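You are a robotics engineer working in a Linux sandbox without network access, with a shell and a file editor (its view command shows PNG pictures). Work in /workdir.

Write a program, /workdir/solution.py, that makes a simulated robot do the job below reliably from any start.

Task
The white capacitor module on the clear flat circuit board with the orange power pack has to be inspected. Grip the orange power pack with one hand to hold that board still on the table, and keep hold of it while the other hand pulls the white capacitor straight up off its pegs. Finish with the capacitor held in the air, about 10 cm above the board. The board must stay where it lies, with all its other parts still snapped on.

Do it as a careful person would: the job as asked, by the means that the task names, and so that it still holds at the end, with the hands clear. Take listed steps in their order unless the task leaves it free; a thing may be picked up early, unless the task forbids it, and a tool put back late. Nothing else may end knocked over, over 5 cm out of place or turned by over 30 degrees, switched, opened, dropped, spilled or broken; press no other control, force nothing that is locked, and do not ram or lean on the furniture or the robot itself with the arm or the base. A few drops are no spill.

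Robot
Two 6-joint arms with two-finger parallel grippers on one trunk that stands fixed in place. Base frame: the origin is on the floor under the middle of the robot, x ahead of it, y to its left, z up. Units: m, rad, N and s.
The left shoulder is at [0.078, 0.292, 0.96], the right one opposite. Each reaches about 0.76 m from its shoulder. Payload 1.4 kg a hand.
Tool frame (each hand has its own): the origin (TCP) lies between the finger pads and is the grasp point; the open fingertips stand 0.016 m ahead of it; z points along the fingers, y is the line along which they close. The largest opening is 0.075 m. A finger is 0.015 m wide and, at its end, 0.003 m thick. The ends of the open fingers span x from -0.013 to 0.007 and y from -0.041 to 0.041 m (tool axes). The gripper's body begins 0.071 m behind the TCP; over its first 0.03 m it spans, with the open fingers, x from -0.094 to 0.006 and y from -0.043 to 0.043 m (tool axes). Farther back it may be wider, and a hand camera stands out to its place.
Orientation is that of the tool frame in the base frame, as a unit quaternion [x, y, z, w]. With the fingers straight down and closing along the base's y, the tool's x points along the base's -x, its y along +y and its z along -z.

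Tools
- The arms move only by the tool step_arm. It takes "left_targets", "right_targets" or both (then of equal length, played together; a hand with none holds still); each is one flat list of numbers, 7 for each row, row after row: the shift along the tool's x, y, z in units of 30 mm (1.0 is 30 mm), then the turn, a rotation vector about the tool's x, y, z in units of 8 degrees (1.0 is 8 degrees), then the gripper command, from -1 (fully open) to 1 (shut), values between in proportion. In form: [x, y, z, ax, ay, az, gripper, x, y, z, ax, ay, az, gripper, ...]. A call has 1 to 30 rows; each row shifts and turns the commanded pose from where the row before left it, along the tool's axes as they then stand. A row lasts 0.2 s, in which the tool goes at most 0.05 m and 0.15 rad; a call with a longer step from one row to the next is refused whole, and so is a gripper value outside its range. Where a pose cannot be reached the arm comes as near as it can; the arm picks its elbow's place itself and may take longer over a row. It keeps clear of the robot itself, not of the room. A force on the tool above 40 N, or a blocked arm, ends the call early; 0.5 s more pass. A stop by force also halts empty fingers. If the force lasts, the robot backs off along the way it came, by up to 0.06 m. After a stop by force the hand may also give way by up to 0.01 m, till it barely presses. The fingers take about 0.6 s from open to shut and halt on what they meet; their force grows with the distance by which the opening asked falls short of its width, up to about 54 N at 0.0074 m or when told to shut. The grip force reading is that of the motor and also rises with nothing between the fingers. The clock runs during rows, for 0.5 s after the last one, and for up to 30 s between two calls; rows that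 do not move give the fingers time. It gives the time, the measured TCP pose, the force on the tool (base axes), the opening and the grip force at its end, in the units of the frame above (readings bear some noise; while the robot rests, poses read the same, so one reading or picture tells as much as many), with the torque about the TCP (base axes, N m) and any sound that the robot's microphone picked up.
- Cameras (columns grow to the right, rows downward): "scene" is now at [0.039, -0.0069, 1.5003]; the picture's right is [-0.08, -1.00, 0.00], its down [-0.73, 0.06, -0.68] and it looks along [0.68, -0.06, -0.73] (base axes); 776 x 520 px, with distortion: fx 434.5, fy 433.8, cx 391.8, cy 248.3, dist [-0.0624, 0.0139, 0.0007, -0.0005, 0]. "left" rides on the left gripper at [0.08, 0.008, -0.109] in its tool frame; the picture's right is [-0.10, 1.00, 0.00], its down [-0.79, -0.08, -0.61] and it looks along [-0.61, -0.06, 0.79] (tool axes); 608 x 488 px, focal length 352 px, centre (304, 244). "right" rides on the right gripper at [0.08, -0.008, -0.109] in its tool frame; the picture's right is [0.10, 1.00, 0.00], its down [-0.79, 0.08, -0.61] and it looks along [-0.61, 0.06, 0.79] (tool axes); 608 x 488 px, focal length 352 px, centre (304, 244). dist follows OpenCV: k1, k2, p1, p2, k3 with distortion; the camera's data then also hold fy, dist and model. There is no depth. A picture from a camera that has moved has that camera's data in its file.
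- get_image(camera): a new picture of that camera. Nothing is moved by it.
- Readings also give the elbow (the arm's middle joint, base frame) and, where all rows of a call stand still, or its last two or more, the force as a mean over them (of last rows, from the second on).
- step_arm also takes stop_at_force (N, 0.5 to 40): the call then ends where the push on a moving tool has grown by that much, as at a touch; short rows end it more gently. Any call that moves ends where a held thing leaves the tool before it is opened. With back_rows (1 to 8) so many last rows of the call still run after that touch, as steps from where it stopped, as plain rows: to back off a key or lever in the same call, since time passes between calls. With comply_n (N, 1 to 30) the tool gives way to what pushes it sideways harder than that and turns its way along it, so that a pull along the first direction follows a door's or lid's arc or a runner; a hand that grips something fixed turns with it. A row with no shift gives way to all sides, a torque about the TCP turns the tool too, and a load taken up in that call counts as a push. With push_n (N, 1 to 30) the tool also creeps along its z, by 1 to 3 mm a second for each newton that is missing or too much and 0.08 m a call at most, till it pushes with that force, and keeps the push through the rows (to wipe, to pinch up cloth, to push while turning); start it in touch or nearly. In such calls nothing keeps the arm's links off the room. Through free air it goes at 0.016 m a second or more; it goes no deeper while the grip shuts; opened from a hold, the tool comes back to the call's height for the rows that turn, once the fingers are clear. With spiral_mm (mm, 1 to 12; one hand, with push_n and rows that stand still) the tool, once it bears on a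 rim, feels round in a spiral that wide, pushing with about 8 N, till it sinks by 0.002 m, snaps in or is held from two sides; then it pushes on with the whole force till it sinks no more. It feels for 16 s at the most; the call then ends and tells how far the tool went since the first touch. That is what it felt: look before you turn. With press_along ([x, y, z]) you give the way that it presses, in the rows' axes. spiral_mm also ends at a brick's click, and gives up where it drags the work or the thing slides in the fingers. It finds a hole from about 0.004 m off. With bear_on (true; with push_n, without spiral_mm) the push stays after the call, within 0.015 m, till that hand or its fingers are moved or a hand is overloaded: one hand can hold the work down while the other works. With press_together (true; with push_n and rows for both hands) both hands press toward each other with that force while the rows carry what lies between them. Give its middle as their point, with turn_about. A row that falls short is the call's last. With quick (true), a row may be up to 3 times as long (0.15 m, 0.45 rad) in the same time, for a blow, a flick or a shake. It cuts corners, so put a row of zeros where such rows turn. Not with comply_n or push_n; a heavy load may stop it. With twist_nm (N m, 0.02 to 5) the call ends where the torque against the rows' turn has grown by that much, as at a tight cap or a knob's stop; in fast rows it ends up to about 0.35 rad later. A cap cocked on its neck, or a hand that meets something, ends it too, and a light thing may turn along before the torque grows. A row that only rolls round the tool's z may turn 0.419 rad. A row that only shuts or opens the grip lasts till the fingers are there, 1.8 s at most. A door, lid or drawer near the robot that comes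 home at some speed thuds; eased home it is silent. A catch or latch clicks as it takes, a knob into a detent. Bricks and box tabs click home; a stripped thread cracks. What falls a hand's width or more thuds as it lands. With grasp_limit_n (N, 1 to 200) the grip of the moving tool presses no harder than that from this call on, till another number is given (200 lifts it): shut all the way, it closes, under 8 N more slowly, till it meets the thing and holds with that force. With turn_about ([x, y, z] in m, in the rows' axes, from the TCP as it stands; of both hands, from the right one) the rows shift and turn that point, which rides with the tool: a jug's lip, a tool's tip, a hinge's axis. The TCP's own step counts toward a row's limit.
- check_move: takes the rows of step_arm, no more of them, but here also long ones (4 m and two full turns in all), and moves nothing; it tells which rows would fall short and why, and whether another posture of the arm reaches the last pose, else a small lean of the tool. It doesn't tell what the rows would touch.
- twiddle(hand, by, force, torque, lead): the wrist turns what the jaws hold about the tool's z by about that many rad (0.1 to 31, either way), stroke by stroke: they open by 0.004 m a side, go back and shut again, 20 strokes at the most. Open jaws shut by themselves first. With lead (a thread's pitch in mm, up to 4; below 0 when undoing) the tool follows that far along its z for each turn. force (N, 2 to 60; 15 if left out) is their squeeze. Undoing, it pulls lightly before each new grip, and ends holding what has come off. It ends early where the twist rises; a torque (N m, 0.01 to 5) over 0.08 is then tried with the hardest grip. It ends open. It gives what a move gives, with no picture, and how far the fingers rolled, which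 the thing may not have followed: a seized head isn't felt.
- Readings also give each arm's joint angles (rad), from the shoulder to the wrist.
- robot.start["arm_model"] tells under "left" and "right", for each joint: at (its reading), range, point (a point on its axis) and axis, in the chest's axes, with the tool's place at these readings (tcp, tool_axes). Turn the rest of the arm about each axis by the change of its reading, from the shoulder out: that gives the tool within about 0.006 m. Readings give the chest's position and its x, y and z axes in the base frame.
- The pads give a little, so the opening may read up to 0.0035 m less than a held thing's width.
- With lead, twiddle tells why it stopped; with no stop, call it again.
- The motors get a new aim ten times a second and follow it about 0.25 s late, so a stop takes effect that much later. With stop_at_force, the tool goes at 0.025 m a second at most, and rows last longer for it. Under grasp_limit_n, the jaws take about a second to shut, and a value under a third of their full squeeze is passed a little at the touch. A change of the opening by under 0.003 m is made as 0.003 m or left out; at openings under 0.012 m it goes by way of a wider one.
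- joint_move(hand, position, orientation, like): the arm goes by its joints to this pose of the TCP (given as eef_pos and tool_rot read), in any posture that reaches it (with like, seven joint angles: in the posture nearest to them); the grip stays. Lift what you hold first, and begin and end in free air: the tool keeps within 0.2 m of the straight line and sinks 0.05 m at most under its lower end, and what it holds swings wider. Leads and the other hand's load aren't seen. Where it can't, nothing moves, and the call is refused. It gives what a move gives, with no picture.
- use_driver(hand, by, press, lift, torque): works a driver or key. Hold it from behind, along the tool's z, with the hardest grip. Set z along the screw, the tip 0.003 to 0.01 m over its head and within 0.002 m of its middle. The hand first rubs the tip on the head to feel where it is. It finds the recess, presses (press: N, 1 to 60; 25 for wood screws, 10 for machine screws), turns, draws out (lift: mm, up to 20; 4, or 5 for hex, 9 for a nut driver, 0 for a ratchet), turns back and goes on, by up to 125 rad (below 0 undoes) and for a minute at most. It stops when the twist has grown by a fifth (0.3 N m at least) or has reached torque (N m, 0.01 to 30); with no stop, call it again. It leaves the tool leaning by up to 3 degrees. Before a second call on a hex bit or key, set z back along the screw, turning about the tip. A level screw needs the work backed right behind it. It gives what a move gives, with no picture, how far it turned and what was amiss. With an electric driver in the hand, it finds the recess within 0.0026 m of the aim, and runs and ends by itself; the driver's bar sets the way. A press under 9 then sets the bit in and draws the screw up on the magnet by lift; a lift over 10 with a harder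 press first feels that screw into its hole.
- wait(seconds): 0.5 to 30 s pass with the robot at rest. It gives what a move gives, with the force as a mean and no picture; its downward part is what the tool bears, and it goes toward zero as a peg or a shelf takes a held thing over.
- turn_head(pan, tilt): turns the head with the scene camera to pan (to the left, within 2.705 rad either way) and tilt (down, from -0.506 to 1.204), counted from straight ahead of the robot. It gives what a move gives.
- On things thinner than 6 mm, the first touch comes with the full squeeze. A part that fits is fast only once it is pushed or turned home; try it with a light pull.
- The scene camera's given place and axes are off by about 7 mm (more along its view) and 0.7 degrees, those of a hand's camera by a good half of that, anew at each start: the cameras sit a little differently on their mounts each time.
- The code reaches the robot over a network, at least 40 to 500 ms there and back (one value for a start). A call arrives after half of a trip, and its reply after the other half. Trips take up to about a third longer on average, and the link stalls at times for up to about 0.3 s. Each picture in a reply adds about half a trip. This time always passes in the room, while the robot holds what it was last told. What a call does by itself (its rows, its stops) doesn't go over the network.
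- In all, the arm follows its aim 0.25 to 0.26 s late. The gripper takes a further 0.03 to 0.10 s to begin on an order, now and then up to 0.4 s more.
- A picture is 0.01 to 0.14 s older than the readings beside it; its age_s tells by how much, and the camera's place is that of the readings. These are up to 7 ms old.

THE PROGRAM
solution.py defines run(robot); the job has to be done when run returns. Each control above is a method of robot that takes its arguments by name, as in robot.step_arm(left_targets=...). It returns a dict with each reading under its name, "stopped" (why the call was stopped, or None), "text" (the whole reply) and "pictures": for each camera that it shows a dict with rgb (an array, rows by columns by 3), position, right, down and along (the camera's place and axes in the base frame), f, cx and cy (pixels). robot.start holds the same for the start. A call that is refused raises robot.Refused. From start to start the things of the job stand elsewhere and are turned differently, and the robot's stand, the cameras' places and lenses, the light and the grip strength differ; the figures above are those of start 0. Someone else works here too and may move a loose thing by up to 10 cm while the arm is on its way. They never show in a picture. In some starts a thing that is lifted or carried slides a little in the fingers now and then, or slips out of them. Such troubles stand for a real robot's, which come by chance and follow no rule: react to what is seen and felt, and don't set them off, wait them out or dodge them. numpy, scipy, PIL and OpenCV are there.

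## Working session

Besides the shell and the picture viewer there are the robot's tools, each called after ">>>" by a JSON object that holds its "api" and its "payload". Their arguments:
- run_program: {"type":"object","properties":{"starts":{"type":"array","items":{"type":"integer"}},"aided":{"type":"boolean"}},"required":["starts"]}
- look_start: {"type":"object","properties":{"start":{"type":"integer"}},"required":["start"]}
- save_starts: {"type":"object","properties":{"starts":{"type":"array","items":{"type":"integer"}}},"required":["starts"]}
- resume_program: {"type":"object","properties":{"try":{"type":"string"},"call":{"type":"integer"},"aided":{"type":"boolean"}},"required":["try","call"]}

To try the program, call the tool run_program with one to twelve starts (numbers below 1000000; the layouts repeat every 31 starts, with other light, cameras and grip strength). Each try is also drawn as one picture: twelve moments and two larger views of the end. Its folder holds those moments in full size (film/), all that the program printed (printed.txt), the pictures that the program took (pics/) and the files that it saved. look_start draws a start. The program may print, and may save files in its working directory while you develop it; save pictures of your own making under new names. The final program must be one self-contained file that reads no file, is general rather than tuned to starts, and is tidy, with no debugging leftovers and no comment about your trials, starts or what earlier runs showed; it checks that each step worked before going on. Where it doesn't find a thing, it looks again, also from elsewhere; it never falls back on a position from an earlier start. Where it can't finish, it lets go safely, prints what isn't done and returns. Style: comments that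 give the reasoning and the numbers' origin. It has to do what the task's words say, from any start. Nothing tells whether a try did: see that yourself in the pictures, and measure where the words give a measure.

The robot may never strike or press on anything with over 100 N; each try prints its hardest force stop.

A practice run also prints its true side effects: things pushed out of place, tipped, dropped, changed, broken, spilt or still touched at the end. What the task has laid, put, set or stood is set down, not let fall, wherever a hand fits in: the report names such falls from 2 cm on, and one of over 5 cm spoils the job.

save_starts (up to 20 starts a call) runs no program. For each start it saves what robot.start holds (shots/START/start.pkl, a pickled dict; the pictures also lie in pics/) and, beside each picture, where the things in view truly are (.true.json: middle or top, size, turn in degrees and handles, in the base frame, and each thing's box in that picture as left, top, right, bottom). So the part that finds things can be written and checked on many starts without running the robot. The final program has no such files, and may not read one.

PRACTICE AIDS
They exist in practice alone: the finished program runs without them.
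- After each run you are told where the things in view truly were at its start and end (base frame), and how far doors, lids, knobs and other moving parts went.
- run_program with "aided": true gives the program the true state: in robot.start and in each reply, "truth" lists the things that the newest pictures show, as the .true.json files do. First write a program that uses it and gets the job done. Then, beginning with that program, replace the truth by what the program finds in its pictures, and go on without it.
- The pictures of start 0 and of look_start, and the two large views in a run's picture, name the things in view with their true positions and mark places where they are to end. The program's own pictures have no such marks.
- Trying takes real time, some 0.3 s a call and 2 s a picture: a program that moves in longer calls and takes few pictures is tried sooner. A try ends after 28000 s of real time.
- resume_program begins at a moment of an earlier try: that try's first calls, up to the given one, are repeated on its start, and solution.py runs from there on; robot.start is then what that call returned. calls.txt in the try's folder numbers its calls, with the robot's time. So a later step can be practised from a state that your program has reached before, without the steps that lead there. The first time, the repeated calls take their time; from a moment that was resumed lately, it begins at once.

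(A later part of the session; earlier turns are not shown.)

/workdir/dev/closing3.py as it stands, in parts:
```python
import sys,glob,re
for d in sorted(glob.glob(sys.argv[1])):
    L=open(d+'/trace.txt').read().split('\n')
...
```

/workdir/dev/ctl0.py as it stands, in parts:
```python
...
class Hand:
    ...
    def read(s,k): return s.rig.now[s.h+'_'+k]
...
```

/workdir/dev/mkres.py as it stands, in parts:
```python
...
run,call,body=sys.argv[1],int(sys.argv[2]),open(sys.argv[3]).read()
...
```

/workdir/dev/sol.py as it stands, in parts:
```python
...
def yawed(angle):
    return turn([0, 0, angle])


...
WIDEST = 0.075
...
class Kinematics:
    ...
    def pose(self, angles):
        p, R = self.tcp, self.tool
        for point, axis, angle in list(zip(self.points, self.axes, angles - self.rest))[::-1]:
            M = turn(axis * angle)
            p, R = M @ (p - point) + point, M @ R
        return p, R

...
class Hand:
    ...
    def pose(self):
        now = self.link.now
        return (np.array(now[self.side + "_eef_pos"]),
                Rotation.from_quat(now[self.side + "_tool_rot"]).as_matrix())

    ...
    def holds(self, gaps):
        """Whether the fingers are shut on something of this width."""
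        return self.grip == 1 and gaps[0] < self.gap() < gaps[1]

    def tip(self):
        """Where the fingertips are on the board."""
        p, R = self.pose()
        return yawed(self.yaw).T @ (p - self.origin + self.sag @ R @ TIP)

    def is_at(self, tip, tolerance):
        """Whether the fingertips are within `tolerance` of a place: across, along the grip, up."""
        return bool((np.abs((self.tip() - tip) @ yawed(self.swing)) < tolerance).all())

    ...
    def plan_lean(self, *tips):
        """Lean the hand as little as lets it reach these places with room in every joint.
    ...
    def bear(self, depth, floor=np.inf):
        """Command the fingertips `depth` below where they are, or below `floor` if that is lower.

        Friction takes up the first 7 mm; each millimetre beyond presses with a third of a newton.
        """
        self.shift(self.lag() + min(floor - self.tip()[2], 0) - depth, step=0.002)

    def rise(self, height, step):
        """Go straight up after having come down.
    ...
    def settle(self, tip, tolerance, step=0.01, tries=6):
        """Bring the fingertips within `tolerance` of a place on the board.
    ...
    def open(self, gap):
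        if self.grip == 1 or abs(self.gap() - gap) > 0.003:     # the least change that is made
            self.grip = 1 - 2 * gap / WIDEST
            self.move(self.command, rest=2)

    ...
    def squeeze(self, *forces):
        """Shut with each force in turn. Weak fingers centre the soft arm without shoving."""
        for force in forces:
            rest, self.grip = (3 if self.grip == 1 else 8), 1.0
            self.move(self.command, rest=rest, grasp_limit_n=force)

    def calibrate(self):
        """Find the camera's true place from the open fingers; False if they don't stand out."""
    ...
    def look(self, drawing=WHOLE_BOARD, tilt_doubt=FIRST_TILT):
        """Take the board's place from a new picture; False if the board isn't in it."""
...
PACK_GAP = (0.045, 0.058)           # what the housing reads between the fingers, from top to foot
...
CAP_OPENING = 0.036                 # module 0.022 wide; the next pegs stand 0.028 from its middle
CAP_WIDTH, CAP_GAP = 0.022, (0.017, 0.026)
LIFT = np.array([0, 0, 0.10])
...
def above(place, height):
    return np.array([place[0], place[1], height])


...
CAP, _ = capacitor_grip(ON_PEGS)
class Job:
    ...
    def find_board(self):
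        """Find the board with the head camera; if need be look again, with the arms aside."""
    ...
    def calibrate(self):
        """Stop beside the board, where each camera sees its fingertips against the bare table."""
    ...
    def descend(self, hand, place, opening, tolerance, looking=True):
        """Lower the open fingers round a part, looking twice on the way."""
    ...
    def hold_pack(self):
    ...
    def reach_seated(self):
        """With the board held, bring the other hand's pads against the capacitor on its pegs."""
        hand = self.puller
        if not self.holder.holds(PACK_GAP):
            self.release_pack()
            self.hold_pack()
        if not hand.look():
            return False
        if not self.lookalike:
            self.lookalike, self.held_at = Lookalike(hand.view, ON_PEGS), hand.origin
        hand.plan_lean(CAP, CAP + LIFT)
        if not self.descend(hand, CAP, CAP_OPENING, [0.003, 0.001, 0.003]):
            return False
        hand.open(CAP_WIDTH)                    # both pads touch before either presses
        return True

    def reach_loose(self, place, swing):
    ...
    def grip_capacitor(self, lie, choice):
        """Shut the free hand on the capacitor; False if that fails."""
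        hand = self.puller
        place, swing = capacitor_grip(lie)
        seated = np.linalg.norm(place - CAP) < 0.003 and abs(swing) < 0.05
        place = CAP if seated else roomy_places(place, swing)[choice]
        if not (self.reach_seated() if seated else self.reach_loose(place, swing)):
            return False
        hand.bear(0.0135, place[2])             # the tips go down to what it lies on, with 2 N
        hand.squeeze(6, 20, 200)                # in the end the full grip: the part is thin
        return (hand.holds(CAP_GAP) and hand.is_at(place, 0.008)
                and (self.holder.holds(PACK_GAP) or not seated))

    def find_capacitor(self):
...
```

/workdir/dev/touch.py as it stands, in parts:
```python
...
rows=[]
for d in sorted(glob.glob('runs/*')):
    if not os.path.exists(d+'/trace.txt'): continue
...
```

```bash
cd /workdir && cat > dev/e18.py <<'E'

_TRUTH=False
def _run(robot):
    job=Job(robot); job.find_board(); job.calibrate(); job.hold_pack()
    h=job.puller; L=job.link; rng=np.random.default_rng(int(abs(robot.start['left_eef_pos'][0])*1e4))
    h.look(); h.plan_lean(CAP,CAP+LIFT); f=open('cyc.txt','w')
    for k,w in enumerate(WS):
        place=np.array([CAP[0],CAP[1],w*1e-3])
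        if k==0: ok=job.descend(h,place,CAP_OPENING,[0.003,0.001,0.001])
        else:
            h.settle(above(place,0.032),[0.006,0.003,0.006],step=0.005,tries=3)
            if k%2==0: h.look(tilt_doubt=0.01)
            ok=h.settle(place,[0.003,0.001,0.001],step=0.004,tries=8)
        a=h.tip()*1e3; lag=(h.pose()[0]-h.command[0])@yawed(h.yaw)*1e3; n=L.unsnapped
        h.open(CAP_WIDTH); b=h.tip()*1e3
        _print(k,w,int(ok),n,L.unsnapped,h.lean,*np.round(np.r_[a,b,lag],1),file=f,flush=True)
        if L.unsnapped: break
        h.open(0.036); h.rise(0.03,0.005)
        if L.unsnapped: _print('# popped on release',file=f,flush=True); break
WS=[9,8.5,9,8.5,9,8,7.5,6,6,6,6,6,6]
E
cat dev/sol.py dev/hook.py dev/e18.py > solution.py
```

```text
(no output)
```

>>> {"api": "run_program", "payload": {"starts": [133,136,138,155,156,175,65,76,158,177], "aided": true}}

```text
start 133: the program ran to its end; ended at 305 s after 298 calls; force stops 0; side effects: power pack is still touched; picture: runs/065_start133/film.png
truly, at the start (base frame, m): power pack middle [0.508, -0.016, 0.816], turned 20.0 degrees; capacitor module middle [0.506, 0.192, 0.81], turned 20.0 degrees; lead middle [0.488, -0.035, 0.843]; tapped resistor middle [0.509, 0.104, 0.81], turned 20.0 degrees; jack plug middle [0.491, 0.0, 0.835], turned 20.0 degrees; upper medium link middle [0.552, 0.149, 0.817], turned 20.0 degrees; short link middle [0.556, 0.18, 0.81], turned 20.0 degrees; short link middle [0.548, 0.118, 0.81], turned 20.0 degrees; short link middle [0.523, 0.064, 0.817], turned 20.0 degrees; circuit board middle [0.54, 0.1, 0.804], turned 20.0 degrees; lower medium link middle [0.528, 0.051, 0.81], turned 20.0 degrees; short link middle [0.524, 0.02, 0.81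], turned 20.0 degrees; tapped resistor middle [0.588, 0.132, 0.81], turned 20.0 degrees; main switch middle [0.554, -0.029, 0.824], slid to 0.0 (shut 0.0, open 0.006); slide switch module middle [0.557, -0.028, 0.817], turned 20.0 degrees; short link middle [0.602, 0.093, 0.817], turned 20.0 degrees
truly, at the end (base frame, m): power pack middle [0.511, -0.013, 0.816], turned 20.0 degrees; capacitor module middle [0.51, 0.195, 0.81], turned 20.0 degrees; jack plug middle [0.494, 0.003, 0.835], turned 20.0 degrees; lead middle [0.49, -0.032, 0.843]; short link middle [0.527, 0.023, 0.81], turned 20.0 degrees; slide switch module middle [0.56, -0.025, 0.817], turned 20.0 degrees; short link middle [0.559, 0.183, 0.81], turned 20.0 degrees; lower medium link middle [0.531, 0.054, 0.81], turned 20.0 degrees; upper medium link middle [0.555, 0.152, 0.817], turned 20.0 degrees; short link middle [0.526, 0.067, 0.817], turned 20.0 degrees; short link middle [0.552, 0.121, 0.81], turned 20.0 degrees; tapped resistor middle [0.512, 0.106, 0.81], turned 20.0 degrees; short link middle [0.598, 0.033, 0.817], turned 20.0 degrees; tapped resistor middle [0.593, 0.047, 0.81], turned 20.0 degrees; circuit board middle [0.543, 0.103, 0.804], turned 20.0 degrees; tapped resistor middle [0.591, 0.135, 0.81], turned 20.0 degrees
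truly, parts that move: main switch slides from 0 (shut) to 6 (open) mm: 0 at the start, 0 to 0 on the way, 0 at the end

start 136: the program ran to its end; ended at 158 s after 169 calls; force stops 0; side effects: work board is still touched; power pack is still touched; picture: runs/065_start136/film.png
truly, at the start (base frame, m): power pack middle [0.508, -0.116, 0.816], turned 20.0 degrees; capacitor module middle [0.506, 0.092, 0.81], turned 20.0 degrees; lead middle [0.488, -0.135, 0.843]; jack plug middle [0.491, -0.1, 0.835], turned 20.0 degrees; tapped resistor middle [0.509, 0.004, 0.81], turned 20.0 degrees; upper medium link middle [0.552, 0.049, 0.817], turned 20.0 degrees; short link middle [0.556, 0.08, 0.81], turned 20.0 degrees; short link middle [0.524, -0.08, 0.81], turned 20.0 degrees; main switch middle [0.554, -0.129, 0.824], slid to 0.0 (shut 0.0, open 0.006); short link middle [0.548, 0.018, 0.81], turned 20.0 degrees; short link middle [0.523, -0.036, 0.817], turned 20.0 degrees; circuit board middle [0.54, 0.0, 0.804], turned 20.0 degrees; lower medium link middle [0.528, -0.049, 0.81], turned 20.0 degrees; slide switch module middle [0.557, -0.128, 0.817], turned 20.0 degrees; tapped resistor middle [0.588, 0.032, 0.81], turned 20.0 degrees; short link middle [0.595, -0.069, 0.817], turned 20.0 degrees
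truly, at the end (base frame, m): power pack middle [0.511, -0.117, 0.816], turned 20.0 degrees; capacitor module middle [0.508, 0.092, 0.81], turned 20.0 degrees; jack plug middle [0.493, -0.101, 0.835], turned 20.0 degrees; lead middle [0.49, -0.136, 0.843]; short link middle [0.527, -0.081, 0.81], turned 20.0 degrees; short link middle [0.558, 0.079, 0.81], turned 20.0 degrees; slide switch module middle [0.559, -0.129, 0.817], turned 20.0 degrees; upper medium link middle [0.554, 0.048, 0.817], turned 20.0 degrees; lower medium link middle [0.53, -0.05, 0.81], turned 20.0 degrees; short link middle [0.526, -0.037, 0.817], turned 20.0 degrees; short link middle [0.551, 0.017, 0.81], turned 20.0 degrees; tapped resistor middle [0.511, 0.003, 0.81], turned 20.0 degrees; circuit board middle [0.542, -0.001, 0.804], turned 20.0 degrees; short link middle [0.597, -0.07, 0.817], turned 20.0 degrees; tapped resistor middle [0.59, 0.032, 0.81], turned 20.0 degrees; tapped resistor middle [0.593, -0.057, 0.81], turned 20.0 degrees
truly, parts that move: main switch slides from 0 (shut) to 6 (open) mm: 0 at the start, 0 to 0 on the way, 0 at the end

start 138: the program ran to its end; ended at 61 s after 54 calls; force stops 0; side effects: power pack is still touched; picture: runs/065_start138/film.png
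truly, at the start (base frame, m): power pack middle [0.508, -0.116, 0.816], turned 20.0 degrees; capacitor module middle [0.506, 0.092, 0.81], turned 20.0 degrees; lead middle [0.488, -0.135, 0.843]; jack plug middle [0.491, -0.1, 0.835], turned 20.0 degrees; tapped resistor middle [0.509, 0.004, 0.81], turned 20.0 degrees; short link middle [0.524, -0.08, 0.81], turned 20.0 degrees; upper medium link middle [0.552, 0.049, 0.817], turned 20.0 degrees; main switch middle [0.554, -0.129, 0.824], slid to 0.0 (shut 0.0, open 0.006); short link middle [0.556, 0.08, 0.81], turned 20.0 degrees; short link middle [0.523, -0.036, 0.817], turned 20.0 degrees; lower medium link middle [0.528, -0.049, 0.81], turned 20.0 degrees; slide switch module middle [0.557, -0.128, 0.817], turned 20.0 degrees; short link middle [0.548, 0.018, 0.81], turned 20.0 degrees; circuit board middle [0.54, 0.0, 0.804], turned 20.0 degrees; tapped resistor middle [0.588, 0.032, 0.81], turned 20.0 degrees; short link middle [0.595, -0.069, 0.817], turned 20.0 degrees
truly, at the end (base frame, m): power pack middle [0.509, -0.116, 0.816], turned 20.0 degrees; capacitor module middle [0.507, 0.092, 0.81], turned 20.0 degrees; jack plug middle [0.491, -0.1, 0.835], turned 20.0 degrees; lead middle [0.488, -0.135, 0.843]; short link middle [0.525, -0.08, 0.81], turned 20.0 degrees; short link middle [0.556, 0.08, 0.81], turned 20.0 degrees; slide switch module middle [0.557, -0.128, 0.817], turned 20.0 degrees; upper medium link middle [0.552, 0.049, 0.817], turned 20.0 degrees; lower medium link middle [0.529, -0.049, 0.81], turned 20.0 degrees; short link middle [0.524, -0.036, 0.817], turned 20.0 degrees; short link middle [0.549, 0.018, 0.81], turned 20.0 degrees; tapped resistor middle [0.509, 0.004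, 0.81], turned 20.0 degrees; circuit board middle [0.54, 0.0, 0.804], turned 20.0 degrees; tapped resistor middle [0.588, 0.032, 0.81], turned 20.0 degrees; short link middle [0.596, -0.069, 0.817], turned 20.0 degrees; tapped resistor middle [0.591, -0.056, 0.81], turned 20.0 degrees
truly, parts that move: main switch slides from 0 (shut) to 6 (open) mm: 0 at the start, 0 to 0 on the way, -0 at the end

start 155: the program ran to its end; ended at 94 s after 73 calls; force stops 0; side effects: power pack is still touched; picture: runs/065_start155/film.png
truly, at the start (base frame, m): power pack middle [0.508, -0.066, 0.816], turned 20.0 degrees; capacitor module middle [0.506, 0.142, 0.81], turned 20.0 degrees; short link middle [0.556, 0.13, 0.81], turned 20.0 degrees; tapped resistor middle [0.509, 0.054, 0.81], turned 20.0 degrees; upper medium link middle [0.552, 0.099, 0.817], turned 20.0 degrees; short link middle [0.548, 0.068, 0.81], turned 20.0 degrees; circuit board middle [0.54, 0.05, 0.804], turned 20.0 degrees; short link middle [0.523, 0.014, 0.817], turned 20.0 degrees; tapped resistor middle [0.588, 0.082, 0.81], turned 20.0 degrees; lower medium link middle [0.528, 0.001, 0.81], turned 20.0 degrees; jack plug middle [0.491, -0.05, 0.835], turned 20.0 degrees; short link middle [0.524, -0.03, 0.81], turned 20.0 degrees; short link middle [0.602, 0.043, 0.817], turned 20.0 degrees; lead middle [0.488, -0.085, 0.843]; tapped resistor middle [0.59, -0.006, 0.81], turned 20.0 degrees; short link middle [0.595, -0.019, 0.817], turned 20.0 degrees
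truly, at the end (base frame, m): power pack middle [0.51, -0.067, 0.816], turned 20.0 degrees; capacitor module middle [0.507, 0.142, 0.81], turned 21.0 degrees; jack plug middle [0.492, -0.05, 0.835], turned 20.0 degrees; lead middle [0.489, -0.086, 0.843]; short link middle [0.526, -0.03, 0.81], turned 20.0 degrees; short link middle [0.556, 0.13, 0.81], turned 20.0 degrees; slide switch module middle [0.558, -0.078, 0.817], turned 20.0 degrees; upper medium link middle [0.552, 0.099, 0.817], turned 20.0 degrees; lower medium link middle [0.529, 0.001, 0.81], turned 20.0 degrees; short link middle [0.524, 0.014, 0.817], turned 20.0 degrees; short link middle [0.549, 0.068, 0.81], turned 20.0 degrees; tapped resistor middle [0.51, 0.053, 0.81], turned 20.0 degrees; circuit board middle [0.541, 0.05, 0.804], turned 20.0 degrees; short link middle [0.596, -0.019, 0.817], turned 20.0 degrees; tapped resistor middle [0.591, -0.006, 0.81], turned 20.0 degrees; tapped resistor middle [0.588, 0.082, 0.81], turned 20.0 degrees
truly, parts that move: main switch slides from 0 (shut) to 6 (open) mm: 0 at the start, 0 to 0 on the way, -0 at the end

start 156: the program ran to its end; ended at 229 s after 272 calls; force stops 0; side effects: power pack is still touched; picture: runs/065_start156/film.png
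truly, at the start (base frame, m): power pack middle [0.508, -0.016, 0.816], turned 20.0 degrees; capacitor module middle [0.506, 0.192, 0.81], turned 20.0 degrees; jack plug middle [0.491, 0.0, 0.835], turned 20.0 degrees; tapped resistor middle [0.509, 0.104, 0.81], turned 20.0 degrees; lead middle [0.488, -0.035, 0.843]; short link middle [0.523, 0.064, 0.817], turned 20.0 degrees; lower medium link middle [0.528, 0.051, 0.81], turned 20.0 degrees; short link middle [0.524, 0.02, 0.81], turned 20.0 degrees; circuit board middle [0.54, 0.1, 0.804], turned 20.0 degrees; upper medium link middle [0.552, 0.149, 0.817], turned 20.0 degrees; short link middle [0.548, 0.118, 0.81], turned 20.0 degrees; short link middle [0.556, 0.18, 0.81], turned 20.0 degrees; main switch middle [0.554, -0.029, 0.824], slid to 0.0 (shut 0.0, open 0.006); tapped resistor middle [0.588, 0.132, 0.81], turned 20.0 degrees; slide switch module middle [0.557, -0.028, 0.817], turned 20.0 degrees; short link middle [0.602, 0.093, 0.817], turned 20.0 degrees
truly, at the end (base frame, m): power pack middle [0.51, -0.013, 0.816], turned 20.0 degrees; capacitor module middle [0.508, 0.195, 0.81], turned 20.0 degrees; jack plug middle [0.493, 0.003, 0.835], turned 20.0 degrees; lead middle [0.49, -0.032, 0.843]; short link middle [0.526, 0.023, 0.81], turned 20.0 degrees; short link middle [0.557, 0.183, 0.81], turned 20.0 degrees; slide switch module middle [0.559, -0.025, 0.817], turned 20.0 degrees; lower medium link middle [0.53, 0.054, 0.81], turned 20.0 degrees; upper medium link middle [0.554, 0.152, 0.817], turned 20.0 degrees; short link middle [0.525, 0.067, 0.817], turned 20.0 degrees; short link middle [0.55, 0.121, 0.81], turned 20.0 degrees; tapped resistor middle [0.511, 0.107, 0.81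], turned 20.0 degrees; short link middle [0.597, 0.034, 0.817], turned 20.0 degrees; circuit board middle [0.542, 0.103, 0.804], turned 20.0 degrees; tapped resistor middle [0.592, 0.047, 0.81], turned 20.0 degrees; tapped resistor middle [0.589, 0.135, 0.81], turned 20.0 degrees
truly, parts that move: main switch slides from 0 (shut) to 6 (open) mm: 0 at the start, 0 to 0 on the way, -0 at the end

start 175: the program ran to its end; ended at 275 s after 271 calls; force stops 0; side effects: power pack is still touched; pack lead is still touched; picture: runs/065_start175/film.png
truly, at the start (base frame, m): power pack middle [0.558, -0.016, 0.816], turned 20.0 degrees; capacitor module middle [0.556, 0.192, 0.81], turned 20.0 degrees; tapped resistor middle [0.559, 0.104, 0.81], turned 20.0 degrees; upper medium link middle [0.602, 0.149, 0.817], turned 20.0 degrees; short link middle [0.606, 0.18, 0.81], turned 20.0 degrees; short link middle [0.573, 0.064, 0.817], turned 20.0 degrees; short link middle [0.598, 0.118, 0.81], turned 20.0 degrees; circuit board middle [0.59, 0.1, 0.804], turned 20.0 degrees; jack plug middle [0.541, 0.0, 0.835], turned 20.0 degrees; lower medium link middle [0.578, 0.051, 0.81], turned 20.0 degrees; lead middle [0.538, -0.035, 0.843]; short link middle [0.574, 0.02, 0.81], turned 20.0 degrees; tapped resistor middle [0.638, 0.132, 0.81], turned 20.0 degrees; short link middle [0.652, 0.093, 0.817], turned 20.0 degrees; tapped resistor middle [0.64, 0.044, 0.81], turned 20.0 degrees; main switch middle [0.604, -0.029, 0.824], slid to 0.0 (shut 0.0, open 0.006)
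truly, at the end (base frame, m): power pack middle [0.566, -0.019, 0.816], turned 20.0 degrees; capacitor module middle [0.564, 0.189, 0.81], turned 20.0 degrees; jack plug middle [0.548, -0.003, 0.835], turned 20.0 degrees; lead middle [0.544, -0.038, 0.843]; short link middle [0.582, 0.017, 0.81], turned 20.0 degrees; slide switch module middle [0.614, -0.031, 0.817], turned 20.0 degrees; lower medium link middle [0.585, 0.048, 0.81], turned 20.0 degrees; short link middle [0.613, 0.177, 0.81], turned 20.0 degrees; upper medium link middle [0.609, 0.146, 0.817], turned 20.0 degrees; short link middle [0.58, 0.061, 0.817], turned 20.0 degrees; tapped resistor middle [0.566, 0.1, 0.81], turned 20.0 degrees; short link middle [0.605, 0.115, 0.81], turned 20.0 degrees; short link middle [0.652, 0.028, 0.817], turned 20.0 degrees; tapped resistor middle [0.647, 0.041, 0.81], turned 20.0 degrees; circuit board middle [0.597, 0.097, 0.804], turned 20.0 degrees; tapped resistor middle [0.645, 0.129, 0.81], turned 20.0 degrees
truly, parts that move: main switch slides from 0 (shut) to 6 (open) mm: 0 at the start, 0 to 0 on the way, -0 at the end

start 65: the program ran to its end; ended at 237 s after 251 calls; force stops 0; side effects: work board is still touched; power pack is still touched; picture: runs/065_start65/film.png
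truly, at the start (base frame, m): power pack middle [0.508, -0.066, 0.816], turned 20.0 degrees; capacitor module middle [0.506, 0.142, 0.81], turned 20.0 degrees; lead middle [0.488, -0.085, 0.843]; jack plug middle [0.491, -0.05, 0.835], turned 20.0 degrees; tapped resistor middle [0.509, 0.054, 0.81], turned 20.0 degrees; short link middle [0.524, -0.03, 0.81], turned 20.0 degrees; main switch middle [0.554, -0.079, 0.824], slid to 0.0 (shut 0.0, open 0.006); slide switch module middle [0.557, -0.078, 0.817], turned 20.0 degrees; short link middle [0.523, 0.014, 0.817], turned 20.0 degrees; upper medium link middle [0.552, 0.099, 0.817], turned 20.0 degrees; lower medium link middle [0.528, 0.001, 0.81], turned 20.0 degrees; short link middle [0.556, 0.13, 0.81], turned 20.0 degrees; short link middle [0.548, 0.068, 0.81], turned 20.0 degrees; circuit board middle [0.54, 0.05, 0.804], turned 20.0 degrees; tapped resistor middle [0.588, 0.082, 0.81], turned 20.0 degrees; short link middle [0.595, -0.019, 0.817], turned 20.0 degrees
truly, at the end (base frame, m): power pack middle [0.511, -0.066, 0.816], turned 20.0 degrees; capacitor module middle [0.508, 0.143, 0.81], turned 20.0 degrees; jack plug middle [0.493, -0.049, 0.835], turned 20.0 degrees; lead middle [0.49, -0.085, 0.843]; short link middle [0.526, -0.029, 0.81], turned 20.0 degrees; short link middle [0.557, 0.131, 0.81], turned 20.0 degrees; slide switch module middle [0.559, -0.077, 0.817], turned 20.0 degrees; upper medium link middle [0.553, 0.1, 0.817], turned 20.0 degrees; lower medium link middle [0.53, 0.002, 0.81], turned 20.0 degrees; short link middle [0.525, 0.015, 0.817], turned 20.0 degrees; short link middle [0.55, 0.069, 0.81], turned 20.0 degrees; tapped resistor middle [0.511, 0.054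, 0.81], turned 20.0 degrees; circuit board middle [0.542, 0.051, 0.804], turned 20.0 degrees; tapped resistor middle [0.589, 0.083, 0.81], turned 20.0 degrees; short link middle [0.597, -0.018, 0.817], turned 20.0 degrees; tapped resistor middle [0.592, -0.005, 0.81], turned 20.0 degrees
truly, parts that move: main switch slides from 0 (shut) to 6 (open) mm: 0 at the start, 0 to 0 on the way, 0 at the end

start 76: the program ran to its end; ended at 50 s after 54 calls; force stops 0; side effects: power pack is still touched; picture: runs/065_start76/film.png
truly, at the start (base frame, m): power pack middle [0.508, -0.116, 0.816], turned 20.0 degrees; capacitor module middle [0.506, 0.092, 0.81], turned 20.0 degrees; lead middle [0.488, -0.135, 0.843]; jack plug middle [0.491, -0.1, 0.835], turned 20.0 degrees; tapped resistor middle [0.509, 0.004, 0.81], turned 20.0 degrees; short link middle [0.524, -0.08, 0.81], turned 20.0 degrees; upper medium link middle [0.552, 0.049, 0.817], turned 20.0 degrees; main switch middle [0.554, -0.129, 0.824], slid to 0.0 (shut 0.0, open 0.006); short link middle [0.556, 0.08, 0.81], turned 20.0 degrees; short link middle [0.523, -0.036, 0.817], turned 20.0 degrees; lower medium link middle [0.528, -0.049, 0.81], turned 20.0 degrees; slide switch module middle [0.557, -0.128, 0.817], turned 20.0 degrees; short link middle [0.548, 0.018, 0.81], turned 20.0 degrees; circuit board middle [0.54, 0.0, 0.804], turned 20.0 degrees; tapped resistor middle [0.588, 0.032, 0.81], turned 20.0 degrees; short link middle [0.595, -0.069, 0.817], turned 20.0 degrees
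truly, at the end (base frame, m): power pack middle [0.508, -0.114, 0.816], turned 20.0 degrees; capacitor module middle [0.506, 0.095, 0.811], turned 20.0 degrees; jack plug middle [0.491, -0.098, 0.835], turned 20.0 degrees; lead middle [0.488, -0.133, 0.843]; short link middle [0.525, -0.078, 0.81], turned 20.0 degrees; short link middle [0.556, 0.082, 0.81], turned 20.0 degrees; slide switch module middle [0.557, -0.126, 0.817], turned 20.0 degrees; upper medium link middle [0.552, 0.051, 0.817], turned 20.0 degrees; lower medium link middle [0.528, -0.047, 0.81], turned 20.0 degrees; short link middle [0.523, -0.034, 0.817], turned 20.0 degrees; short link middle [0.548, 0.02, 0.81], turned 20.0 degrees; tapped resistor middle [0.509, 0.005, 0.81], turned 20.0 degrees; circuit board middle [0.54, 0.002, 0.804], turned 20.0 degrees; short link middle [0.595, -0.068, 0.817], turned 20.0 degrees; tapped resistor middle [0.588, 0.034, 0.81], turned 20.0 degrees; tapped resistor middle [0.59, -0.054, 0.81], turned 20.0 degrees
truly, parts that move: main switch slides from 0 (shut) to 6 (open) mm: 0 at the start, 0 to 0 on the way, 0 at the end

start 158: the program ran to its end; ended at 279 s after 315 calls; force stops 0; side effects: power pack is still touched; picture: runs/065_start158/film.png
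truly, at the start (base frame, m): power pack middle [0.508, -0.066, 0.816], turned 20.0 degrees; capacitor module middle [0.506, 0.142, 0.81], turned 20.0 degrees; tapped resistor middle [0.509, 0.054, 0.81], turned 20.0 degrees; upper medium link middle [0.552, 0.099, 0.817], turned 20.0 degrees; short link middle [0.523, 0.014, 0.817], turned 20.0 degrees; jack plug middle [0.491, -0.05, 0.835], turned 20.0 degrees; short link middle [0.556, 0.13, 0.81], turned 20.0 degrees; short link middle [0.548, 0.068, 0.81], turned 20.0 degrees; circuit board middle [0.54, 0.05, 0.804], turned 20.0 degrees; lower medium link middle [0.528, 0.001, 0.81], turned 20.0 degrees; lead middle [0.488, -0.085, 0.843]; short link middle [0.524, -0.03, 0.81], turned 20.0 degrees; tapped resistor middle [0.588, 0.082, 0.81], turned 20.0 degrees; short link middle [0.602, 0.043, 0.817], turned 20.0 degrees; tapped resistor middle [0.59, -0.006, 0.81], turned 20.0 degrees; main switch middle [0.554, -0.079, 0.824], slid to 0.0 (shut 0.0, open 0.006)
truly, at the end (base frame, m): power pack middle [0.511, -0.066, 0.816], turned 20.0 degrees; capacitor module middle [0.509, 0.142, 0.81], turned 20.0 degrees; jack plug middle [0.494, -0.05, 0.835], turned 20.0 degrees; lead middle [0.491, -0.085, 0.843]; short link middle [0.527, -0.03, 0.81], turned 20.0 degrees; slide switch module middle [0.56, -0.078, 0.817], turned 20.0 degrees; lower medium link middle [0.531, 0.001, 0.81], turned 20.0 degrees; short link middle [0.558, 0.13, 0.81], turned 20.0 degrees; short link middle [0.526, 0.014, 0.817], turned 20.0 degrees; upper medium link middle [0.554, 0.099, 0.817], turned 20.0 degrees; short link middle [0.551, 0.068, 0.81], turned 20.0 degrees; tapped resistor middle [0.511, 0.054, 0.81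], turned 20.0 degrees; short link middle [0.598, -0.019, 0.817], turned 20.0 degrees; tapped resistor middle [0.593, -0.006, 0.81], turned 20.0 degrees; fuse module middle [0.612, -0.058, 0.81], turned 20.0 degrees; circuit board middle [0.543, 0.05, 0.804], turned 20.0 degrees
truly, parts that move: main switch slides from 0 (shut) to 6 (open) mm: 0 at the start, 0 to 0 on the way, 0 at the end

start 177: the program ran to its end; ended at 268 s after 272 calls; force stops 0; side effects: power pack is still touched; picture: runs/065_start177/film.png
truly, at the start (base frame, m): power pack middle [0.558, -0.066, 0.816], turned 20.0 degrees; capacitor module middle [0.556, 0.142, 0.81], turned 20.0 degrees; lead middle [0.538, -0.085, 0.843]; jack plug middle [0.541, -0.05, 0.835], turned 20.0 degrees; tapped resistor middle [0.559, 0.054, 0.81], turned 20.0 degrees; short link middle [0.574, -0.03, 0.81], turned 20.0 degrees; short link middle [0.606, 0.13, 0.81], turned 20.0 degrees; upper medium link middle [0.602, 0.099, 0.817], turned 20.0 degrees; main switch middle [0.604, -0.079, 0.824], slid to 0.0 (shut 0.0, open 0.006); short link middle [0.573, 0.014, 0.817], turned 20.0 degrees; lower medium link middle [0.578, 0.001, 0.81], turned 20.0 degrees; slide switch module middle [0.607, -0.078, 0.817], turned 20.0 degrees; short link middle [0.598, 0.068, 0.81], turned 20.0 degrees; circuit board middle [0.59, 0.05, 0.804], turned 20.0 degrees; tapped resistor middle [0.638, 0.082, 0.81], turned 20.0 degrees; short link middle [0.645, -0.019, 0.817], turned 20.0 degrees
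truly, at the end (base frame, m): power pack middle [0.564, -0.066, 0.816], turned 21.0 degrees; capacitor module middle [0.56, 0.142, 0.81], turned 21.0 degrees; jack plug middle [0.546, -0.05, 0.835], turned 21.0 degrees; lead middle [0.543, -0.085, 0.843]; short link middle [0.58, -0.03, 0.81], turned 21.0 degrees; short link middle [0.609, 0.131, 0.81], turned 21.0 degrees; slide switch module middle [0.612, -0.077, 0.817], turned 21.0 degrees; lower medium link middle [0.583, 0.001, 0.81], turned 21.0 degrees; upper medium link middle [0.606, 0.1, 0.817], turned 21.0 degrees; short link middle [0.578, 0.015, 0.817], turned 21.0 degrees; short link middle [0.602, 0.069, 0.81], turned 21.0 degrees; tapped resistor middle [0.563, 0.054, 0.81], turned 21.0 degrees; short link middle [0.65, -0.018, 0.817], turned 21.0 degrees; circuit board middle [0.594, 0.051, 0.804], turned 21.0 degrees; tapped resistor middle [0.645, -0.005, 0.81], turned 21.0 degrees; tapped resistor middle [0.642, 0.083, 0.81], turned 21.0 degrees
truly, parts that move: main switch slides from 0 (shut) to 6 (open) mm: 0 at the start, 0 to 0 on the way, 0 at the end
```

```bash
cd /workdir && cp dev/sol_v5.py solution.py; for d in runs/065_*; do echo "$d $(awk '/^#/{printf "%s", $0; next}{printf "%s%s(%+.1f) ", $9, ($5>0?"POP":""), $11-$8}' $d/cyc.txt)"; done
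```

```text
runs/065_start133 8.3(-0.3) 7.7(+0.2) 9.9(+0.6) 8.8(+1.1) 9.0(+0.1) 6.7(+0.7) 7.3(+0.5) 5.7(+0.8) 4.5(-1.0) 5.4(+2.2) 5.0(+0.8) 5.1(+1.1) 6.1(+1.7) 
runs/065_start136 9.0(+0.9) 8.0(+0.4) 9.6(+1.0) 8.6(+0.4) 7.3(+0.2) 7.6(+0.4) 7.0(+0.5) 6.8POP(+2.5) 
runs/065_start138 6.6POP(-1.1) 
runs/065_start155 8.2(-0.6) 8.6(-1.9) 8.9POP(-1.3) 
runs/065_start156 8.9(-0.4) 8.7(-0.7) 8.5(-0.1) 8.3(-0.7) 8.0(-0.3) 7.7(-0.2) 7.1(-0.5) 6.8(+0.4) 5.4(-0.4) 5.8(+0.7) 5.7(-0.4) 5.3(-0.2) 4.3(-0.2) 
runs/065_start158 9.1(-1.4) 6.5(-0.7) 8.3(-0.5) 8.3(+0.2) 9.7(+0.2) 5.5(-0.4) 6.5(+0.4) 5.5(+0.1) 4.5(+0.1) 5.8(-1.5) 5.8(+0.3) 5.8(+0.4) 4.9(+0.2) 
runs/065_start175 9.0(+0.0) 7.6(-1.3) 9.2(-0.5) 8.0(+1.6) 7.6(+2.2) 8.2(+1.3) 6.9(+1.1) 7.0(+1.6) 5.4(+0.5) 5.4(+0.9) 5.0(+0.4) 4.9(-0.4) 5.1(+0.9) 
runs/065_start177 9.7(+0.9) 8.1(+0.0) 8.4(-0.6) 9.4(+0.8) 8.9(+1.3) 6.2(+0.1) 6.1(-0.2) 6.8(+0.3) 5.9(+0.5) 5.5(-0.6) 6.7(-0.7) 5.5(+0.5) 6.5(+0.5) 
runs/065_start65 7.5(-1.7) 7.7(-0.7) 9.0(-0.1) 7.6(-0.3) 8.7(+0.4) 7.6(+0.0) 7.1(+0.4) 5.6(+1.4) 5.8(-0.7) 5.5(+0.5) 5.7(-0.8) 5.7POP(+1.0) 
runs/065_start76 6.3POP(-1.4) 
```

```bash
cd /workdir && cat > dev/e19.py <<'E'
_TRUTH=False
def exp(job):
    h=job.puller; L=job.link; out=['%.1f/%.1f'%tuple(h.tip()[1:]*1e3)]
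    for gap in (0.026,0.025,0.024,0.0233,0.0226,0.022):
        rows=[]
        for g in (gap+0.0035,gap): rows+=[0.0]*6+[1-2*g/WIDEST]
        t=L.now['clock']; L.call('step_arm',left_targets=rows); h.grip=rows[-1]
        out.append('| %s%.1f f%.0f v%.1f w%.1f t%.1f'%('POP '*L.unsnapped,h.gap()*1e3,L.now['left_gripper_force'],*h.tip()[1:]*1e3,L.now['clock']-t))
    h.bear(0.0135,CAP[2]); out.append('| bear%d'%L.unsnapped)
    for f in (6,20,200): h.squeeze(f); out.append('%d:%d'%(f,L.unsnapped))
    _print(*out)
E
python dev/mkres.py 061_start155 40 dev/e19.py
```

```text
(no output)
```

>>> {"api": "resume_program", "payload": {"try": "061_start155", "call": 40, "aided": true}}

```text
start 155: the program ran to its end; ended at 63 s after 14 calls; force stops 0; side effects: work board is still touched; power pack is still touched; picture: runs/066_start155/film.png
truly, at the start (base frame, m): power pack middle [0.508, -0.066, 0.816], turned 20.0 degrees; capacitor module middle [0.506, 0.142, 0.81], turned 20.0 degrees; short link middle [0.556, 0.13, 0.81], turned 20.0 degrees; tapped resistor middle [0.509, 0.054, 0.81], turned 20.0 degrees; upper medium link middle [0.552, 0.099, 0.817], turned 20.0 degrees; short link middle [0.548, 0.068, 0.81], turned 20.0 degrees; circuit board middle [0.54, 0.05, 0.804], turned 20.0 degrees; short link middle [0.523, 0.014, 0.817], turned 20.0 degrees; tapped resistor middle [0.588, 0.082, 0.81], turned 20.0 degrees; lower medium link middle [0.528, 0.001, 0.81], turned 20.0 degrees; jack plug middle [0.491, -0.05, 0.835], turned 20.0 degrees; short link middle [0.524, -0.03, 0.81], turned 20.0 degrees; short link middle [0.602, 0.043, 0.817], turned 20.0 degrees; lead middle [0.488, -0.085, 0.843]; tapped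 resistor middle [0.59, -0.006, 0.81], turned 20.0 degrees; short link middle [0.595, -0.019, 0.817], turned 20.0 degrees
truly, at the end (base frame, m): power pack middle [0.509, -0.066, 0.816], turned 20.0 degrees; capacitor module middle [0.507, 0.142, 0.81], turned 20.0 degrees; jack plug middle [0.491, -0.05, 0.835], turned 20.0 degrees; lead middle [0.488, -0.085, 0.843]; short link middle [0.525, -0.03, 0.81], turned 20.0 degrees; short link middle [0.556, 0.13, 0.81], turned 20.0 degrees; slide switch module middle [0.557, -0.078, 0.817], turned 20.0 degrees; upper medium link middle [0.552, 0.099, 0.817], turned 20.0 degrees; lower medium link middle [0.529, 0.001, 0.81], turned 20.0 degrees; short link middle [0.524, 0.014, 0.817], turned 20.0 degrees; short link middle [0.549, 0.068, 0.81], turned 20.0 degrees; tapped resistor middle [0.509, 0.054, 0.81], turned 20.0 degrees; circuit board middle [0.541, 0.05, 0.804], turned 20.0 degrees; short link middle [0.596, -0.019, 0.817], turned 20.0 degrees; tapped resistor middle [0.588, 0.082, 0.81], turned 20.0 degrees; tapped resistor middle [0.591, -0.006, 0.81], turned 20.0 degrees
97.3/4.5 | 26.2 f2 v98.8 w4.2 t1.4 | 25.0 f1 v98.2 w4.4 t1.3 | 24.5 f0 v97.7 w4.8 t1.3 | 23.5 f1 v97.3 w4.8 t1.4 | 22.3 f1 v96.6 w4.6 t1.3 | POP 22.3 f0 v97.0 w4.6 t1.8 | bear1 6:1 20:1 200:1
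```

```bash
cd /workdir && python dev/mkres.py 061_start156 38 dev/e19.py
```

```text
(no output)
```

>>> {"api": "resume_program", "payload": {"try": "061_start156", "call": 38, "aided": true}}

```text
start 156: the program ran to its end; ended at 57 s after 14 calls; force stops 0; side effects: work board is still touched; power pack is still touched; picture: runs/067_start156/film.png
truly, at the start (base frame, m): power pack middle [0.508, -0.016, 0.816], turned 20.0 degrees; capacitor module middle [0.506, 0.192, 0.81], turned 20.0 degrees; jack plug middle [0.491, 0.0, 0.835], turned 20.0 degrees; tapped resistor middle [0.509, 0.104, 0.81], turned 20.0 degrees; lead middle [0.488, -0.035, 0.843]; short link middle [0.523, 0.064, 0.817], turned 20.0 degrees; lower medium link middle [0.528, 0.051, 0.81], turned 20.0 degrees; short link middle [0.524, 0.02, 0.81], turned 20.0 degrees; circuit board middle [0.54, 0.1, 0.804], turned 20.0 degrees; upper medium link middle [0.552, 0.149, 0.817], turned 20.0 degrees; short link middle [0.548, 0.118, 0.81], turned 20.0 degrees; short link middle [0.556, 0.18, 0.81], turned 20.0 degrees; main switch middle [0.554, -0.029, 0.824], slid to 0.0 (shut 0.0, open 0.006); tapped resistor middle [0.588, 0.132, 0.81], turned 20.0 degrees; slide switch module middle [0.557, -0.028, 0.817], turned 20.0 degrees; short link middle [0.602, 0.093, 0.817], turned 20.0 degrees
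truly, at the end (base frame, m): power pack middle [0.509, -0.016, 0.816], turned 20.0 degrees; capacitor module middle [0.507, 0.193, 0.81], turned 20.0 degrees; jack plug middle [0.491, 0.001, 0.835], turned 20.0 degrees; lead middle [0.488, -0.035, 0.843]; short link middle [0.525, 0.021, 0.81], turned 20.0 degrees; short link middle [0.556, 0.181, 0.81], turned 20.0 degrees; upper medium link middle [0.552, 0.15, 0.817], turned 20.0 degrees; slide switch module middle [0.557, -0.027, 0.817], turned 20.0 degrees; lower medium link middle [0.528, 0.052, 0.81], turned 20.0 degrees; short link middle [0.524, 0.065, 0.817], turned 20.0 degrees; short link middle [0.549, 0.119, 0.81], turned 20.0 degrees; tapped resistor middle [0.509, 0.104, 0.81], turned 20.0 degrees; circuit board middle [0.54, 0.101, 0.804], turned 20.0 degrees; tapped resistor middle [0.588, 0.133, 0.81], turned 20.0 degrees; short link middle [0.595, 0.031, 0.817], turned 20.0 degrees; tapped resistor middle [0.591, 0.044, 0.81], turned 20.0 degrees
truly, parts that move: main switch slides from 0 (shut) to 6 (open) mm: 0 at the start, 0 to 0 on the way, 0 at the end
98.6/5.3 | 26.1 f0 v98.8 w5.0 t1.1 | 25.1 f0 v98.3 w4.9 t1.6 | 24.1 f0 v97.3 w5.4 t1.9 | 23.1 f0 v96.8 w5.5 t2.0 | 23.1 f0 v96.7 w5.5 t1.0 | 22.4 f2 v97.2 w5.5 t5.8 | bear0 6:0 20:0 200:0
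```

```bash
cd /workdir && python dev/mkres.py 061_start175 57 dev/e19.py
```

```text
(no output)
```

>>> {"api": "resume_program", "payload": {"try": "061_start175", "call": 57, "aided": true}}

```text
start 175: the program ran to its end; ended at 76 s after 14 calls; force stops 0; side effects: work board is still touched; power pack is still touched; pack lead is still touched; picture: runs/068_start175/film.png
truly, at the start (base frame, m): power pack middle [0.558, -0.016, 0.816], turned 20.0 degrees; capacitor module middle [0.556, 0.192, 0.81], turned 20.0 degrees; tapped resistor middle [0.559, 0.104, 0.81], turned 20.0 degrees; upper medium link middle [0.602, 0.149, 0.817], turned 20.0 degrees; short link middle [0.606, 0.18, 0.81], turned 20.0 degrees; short link middle [0.573, 0.064, 0.817], turned 20.0 degrees; short link middle [0.598, 0.118, 0.81], turned 20.0 degrees; circuit board middle [0.59, 0.1, 0.804], turned 20.0 degrees; jack plug middle [0.541, 0.0, 0.835], turned 20.0 degrees; lower medium link middle [0.578, 0.051, 0.81], turned 20.0 degrees; lead middle [0.538, -0.035, 0.843]; short link middle [0.574, 0.02, 0.81], turned 20.0 degrees; tapped resistor middle [0.638, 0.132, 0.81], turned 20.0 degrees; short link middle [0.652, 0.093, 0.817], turned 20.0 degrees; tapped resistor middle [0.64, 0.044, 0.81], turned 20.0 degrees; main switch middle [0.604, -0.029, 0.824], slid to 0.0 (shut 0.0, open 0.006)
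truly, at the end (base frame, m): power pack middle [0.56, -0.015, 0.816], turned 20.0 degrees; capacitor module middle [0.558, 0.194, 0.81], turned 20.0 degrees; jack plug middle [0.543, 0.001, 0.835], turned 20.0 degrees; lead middle [0.539, -0.034, 0.843]; short link middle [0.607, 0.181, 0.81], turned 20.0 degrees; upper medium link middle [0.604, 0.15, 0.817], turned 20.0 degrees; slide switch module middle [0.609, -0.027, 0.817], turned 20.0 degrees; lower medium link middle [0.58, 0.052, 0.81], turned 20.0 degrees; short link middle [0.575, 0.065, 0.817], turned 20.0 degrees; short link middle [0.6, 0.119, 0.81], turned 20.0 degrees; tapped resistor middle [0.561, 0.105, 0.81], turned 20.0 degrees; circuit board middle [0.592, 0.101, 0.804], turned 20.0 degrees; tapped resistor middle [0.64, 0.133, 0.81], turned 20.0 degrees; short link middle [0.647, 0.032, 0.817], turned 20.0 degrees; tapped resistor middle [0.642, 0.045, 0.81], turned 20.0 degrees; fuse module middle [0.661, -0.008, 0.81], turned 20.0 degrees
truly, parts that move: main switch slides from 0 (shut) to 6 (open) mm: 0 at the start, 0 to 0 on the way, -0 at the end
98.8/5.8 | 26.0 f1 v98.8 w6.0 t1.3 | 25.2 f1 v98.2 w6.0 t1.2 | 24.4 f0 v97.6 w5.9 t1.3 | 23.5 f1 v97.3 w5.9 t1.7 | 22.4 f0 v97.1 w6.1 t1.6 | 22.4 f1 v97.2 w6.0 t1.6 | bear0 6:1 20:1 200:1
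```

```bash
cd /workdir && python dev/mkres.py 055_start138 38 dev/e19.py
```

```text
(no output)
```

>>> {"api": "resume_program", "payload": {"try": "055_start138", "call": 38, "aided": true}}

```text
start 138: the program ran to its end; ended at 63 s after 14 calls; force stops 0; side effects: work board is still touched; power pack is still touched; picture: runs/069_start138/film.png
truly, at the start (base frame, m): power pack middle [0.508, -0.116, 0.816], turned 20.0 degrees; capacitor module middle [0.506, 0.092, 0.81], turned 20.0 degrees; lead middle [0.488, -0.135, 0.843]; jack plug middle [0.491, -0.1, 0.835], turned 20.0 degrees; tapped resistor middle [0.509, 0.004, 0.81], turned 20.0 degrees; short link middle [0.524, -0.08, 0.81], turned 20.0 degrees; upper medium link middle [0.552, 0.049, 0.817], turned 20.0 degrees; main switch middle [0.554, -0.129, 0.824], slid to 0.0 (shut 0.0, open 0.006); short link middle [0.556, 0.08, 0.81], turned 20.0 degrees; short link middle [0.523, -0.036, 0.817], turned 20.0 degrees; lower medium link middle [0.528, -0.049, 0.81], turned 20.0 degrees; slide switch module middle [0.557, -0.128, 0.817], turned 20.0 degrees; short link middle [0.548, 0.018, 0.81], turned 20.0 degrees; circuit board middle [0.54, 0.0, 0.804], turned 20.0 degrees; tapped resistor middle [0.588, 0.032, 0.81], turned 20.0 degrees; short link middle [0.595, -0.069, 0.817], turned 20.0 degrees
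truly, at the end (base frame, m): power pack middle [0.509, -0.117, 0.816], turned 20.0 degrees; capacitor module middle [0.507, 0.092, 0.81], turned 20.0 degrees; jack plug middle [0.491, -0.101, 0.835], turned 20.0 degrees; lead middle [0.488, -0.136, 0.843]; short link middle [0.525, -0.081, 0.81], turned 20.0 degrees; short link middle [0.556, 0.08, 0.81], turned 20.0 degrees; slide switch module middle [0.558, -0.129, 0.817], turned 20.0 degrees; upper medium link middle [0.552, 0.048, 0.817], turned 20.0 degrees; lower medium link middle [0.529, -0.05, 0.81], turned 20.0 degrees; short link middle [0.524, -0.037, 0.817], turned 20.0 degrees; short link middle [0.549, 0.017, 0.81], turned 20.0 degrees; tapped resistor middle [0.509, 0.003, 0.81], turned 20.0 degrees; circuit board middle [0.541, -0.001, 0.804], turned 20.0 degrees; short link middle [0.596, -0.07, 0.817], turned 20.0 degrees; tapped resistor middle [0.588, 0.032, 0.81], turned 20.0 degrees; tapped resistor middle [0.591, -0.057, 0.81], turned 20.0 degrees
truly, parts that move: main switch slides from 0 (shut) to 6 (open) mm: 0 at the start, 0 to 0 on the way, -0 at the end
97.7/6.2 | 26.0 f0 v99.0 w5.0 t1.3 | 25.0 f0 v98.4 w5.0 t1.8 | 24.4 f0 v98.5 w4.8 t1.8 | 23.2 f0 v97.9 w4.8 t1.3 | 22.4 f1 v97.8 w4.9 t1.2 | 22.4 f1 v97.8 w4.8 t1.7 | bear1 6:1 20:1 200:1
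```

```bash
cd /workdir && cp dev/sol_v5.py solution.py
```

```text
(no output)
```

```bash
cd /workdir && echo "settle failures with +-1 mm: $(cat runs/065_*/cyc.txt | awk '!/^#/{n++; if($3==0)f++} END{print f+0, "of", n}')"; head -qn1 runs/065_*/cyc.txt | cut -c1-70; grep -E "^[0-9]+ L tip" runs/065_start76/trace.txt | tail -12 | cut -c1-80
python - <<'E'
s=open('dev/sol.py').read()
old='''        if not self.descend(hand, CAP, CAP_OPENING, [0.003, 0.001, 0.003]):
            return False
        hand.open(CAP_WIDTH)                    # both pads touch before either presses
        return True
'''
new='''        # Both pads touch before either presses, and only the upper half of its sides at first:
        # pads that are slightly askew have less leverage there to tip it off its weak snaps.
        if not self.descend(hand, CAP + [0, 0, 0.002], CAP_OPENING, [0.003, 0.001, 0.0015]):
            return False
        hand.open(CAP_WIDTH)
        return True
'''
assert old in s
s=s.replace(old,new)
old='''        return (hand.holds(CAP_GAP) and hand.is_at(place, 0.008)
                and (self.holder.holds(PACK_GAP) or not seated))
'''
new='''        if seated and (hand.tip()[2] > CAP[2] + 0.0025 or not self.holder.holds(PACK_GAP)):
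            return False                        # the pads have only its top edge, or the board is free
        return hand.holds(CAP_GAP) and hand.is_at(place, 0.008)
'''
assert old in s
s=s.replace(old,new.replace("            return False                        # the pads have only its top edge, or the board is free\n","            return False                        # only its top edge is held, or the board is free\n"))
open('dev/sol.py','w').write(s)
E
awk 'length>100' dev/sol.py
```

```text
settle failures with +-1 mm: 16 of 90
0 9 1 0 0 14 -4.9 98.8 8.3 -4.6 98.5 8.4 -0.6 -0.4 0.7
0 9 1 0 0 22 -3.7 97.2 9.0 -3.8 98.1 8.5 0.5 -3.5 7.6
0 9 0 0 1 18 -3.8 99.1 6.6 -3.6 98.0 6.5 -0.9 -0.9 -4.8
0 9 1 0 0 16 -3.4 97.9 8.2 -3.2 97.3 8.2 0.6 -0.7 6.5
0 9 1 0 0 14 -3.4 97.6 8.9 -3.9 97.2 7.8 1.3 -1.4 5.8
0 9 1 0 0 18 -4.3 98.6 9.1 -3.6 97.2 9.2 -1.1 -0.8 3.1
0 9 1 0 0 24 -3.5 98.1 9.0 -4.1 98.1 7.5 1.3 -2.6 7.2
0 9 1 0 0 26 -4.0 97.3 9.7 -3.7 98.2 8.7 0.1 -2.9 7.1
0 9 0 0 0 16 -4.9 99.2 7.5 -5.1 97.5 7.7 -0.7 1.0 -5.6
0 9 0 0 1 18 -5.8 99.7 6.3 -5.3 98.3 7.6 -1.5 1.9 -8.3
30 L tip [-3.5 96.7 61.5] lag [ 0.6 -1.1  6.5] rot [-0.3 -0.8  0.1] F [ 0.7 -0.1
33 L tip [-7.3 94.7 58.8] lag [-0.8 -1.5  4.1] rot [-0.4 -0.2 -0.2] F [-5.   1.5
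35 L tip [-3.4 96.5 35.2] lag [ 0.2 -2.7  7.4] rot [-0.2 -0.1 -0.1] F [-1.6 -0.7
38 L tip [-2.1 98.4  7.6] lag [ 1.8 -1.8  6. ] rot [-0.1  0.1  0.1] F [-0.8 -0.2
40 L tip [-3.8 98.4  6.7] lag [ 2.  -1.3  3.7] rot [-0.   0.4 -0. ] F [ 1.5 -0.3
42 L tip [-3.3 98.9  5.9] lag [ 2.4 -0.5  1.3] rot [0.2 0.2 0.1] F [0.  0.2 1. ]
44 L tip [-4.4 97.9  6.1] lag [ 2.  -1.  -0.7] rot [ 0.1  0.2 -0. ] F [ 1.  -0.4
46 L tip [-5.1 98.6  6. ] lag [ 0.9 -0.7 -2.8] rot [ 0.3  0.3 -0. ] F [-2.8  3.3
48 L tip [-4.3 99.   6.2] lag [ 0.8 -0.  -4.7] rot [ 0.2  0.3 -0. ] F [ 3.2 -1.5
50 L tip [-4.8 99.3  6.5] lag [-0.2  0.6 -6.4] rot [ 0.2 -0.  -0.1] F [ 5.8 -3.5
52 L tip [-5.8 99.7  6.3] lag [-2.1  1.4 -8.3] rot [ 0.4  0.2 -0.1] F [-0.7  0.2
54 L tip [-5.3 98.3  7.6] lag [-1.2  0.3 -7. ] rot [0.  0.1 0.2] F [-0.9  0.1 -0
```

```bash
cd /workdir && python - <<'E'
s=open('dev/sol.py').read()
old='''        if not self.descend(hand, CAP + [0, 0, 0.002], CAP_OPENING, [0.003, 0.001, 0.0015]):
            return False
        hand.open(CAP_WIDTH)
'''
new='''        place = CAP + [0, 0, 0.002]
        if not self.descend(hand, place, CAP_OPENING, [0.003, 0.001, 0.004]):
            return False
        hand.bear(0.005, place[2])              # so that the hand does not rise as the pads touch
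        hand.open(CAP_WIDTH)
'''
assert old in s
open('dev/sol.py','w').write(s.replace(old,new))
s=open('dev/touch.py').read().replace("glob.glob('runs/*')","glob.glob(sys.argv[1])")
open('dev/touch.py','w').write(s)
E
cat dev/sol.py dev/hook.py > solution.py
```

```text
(no output)
```

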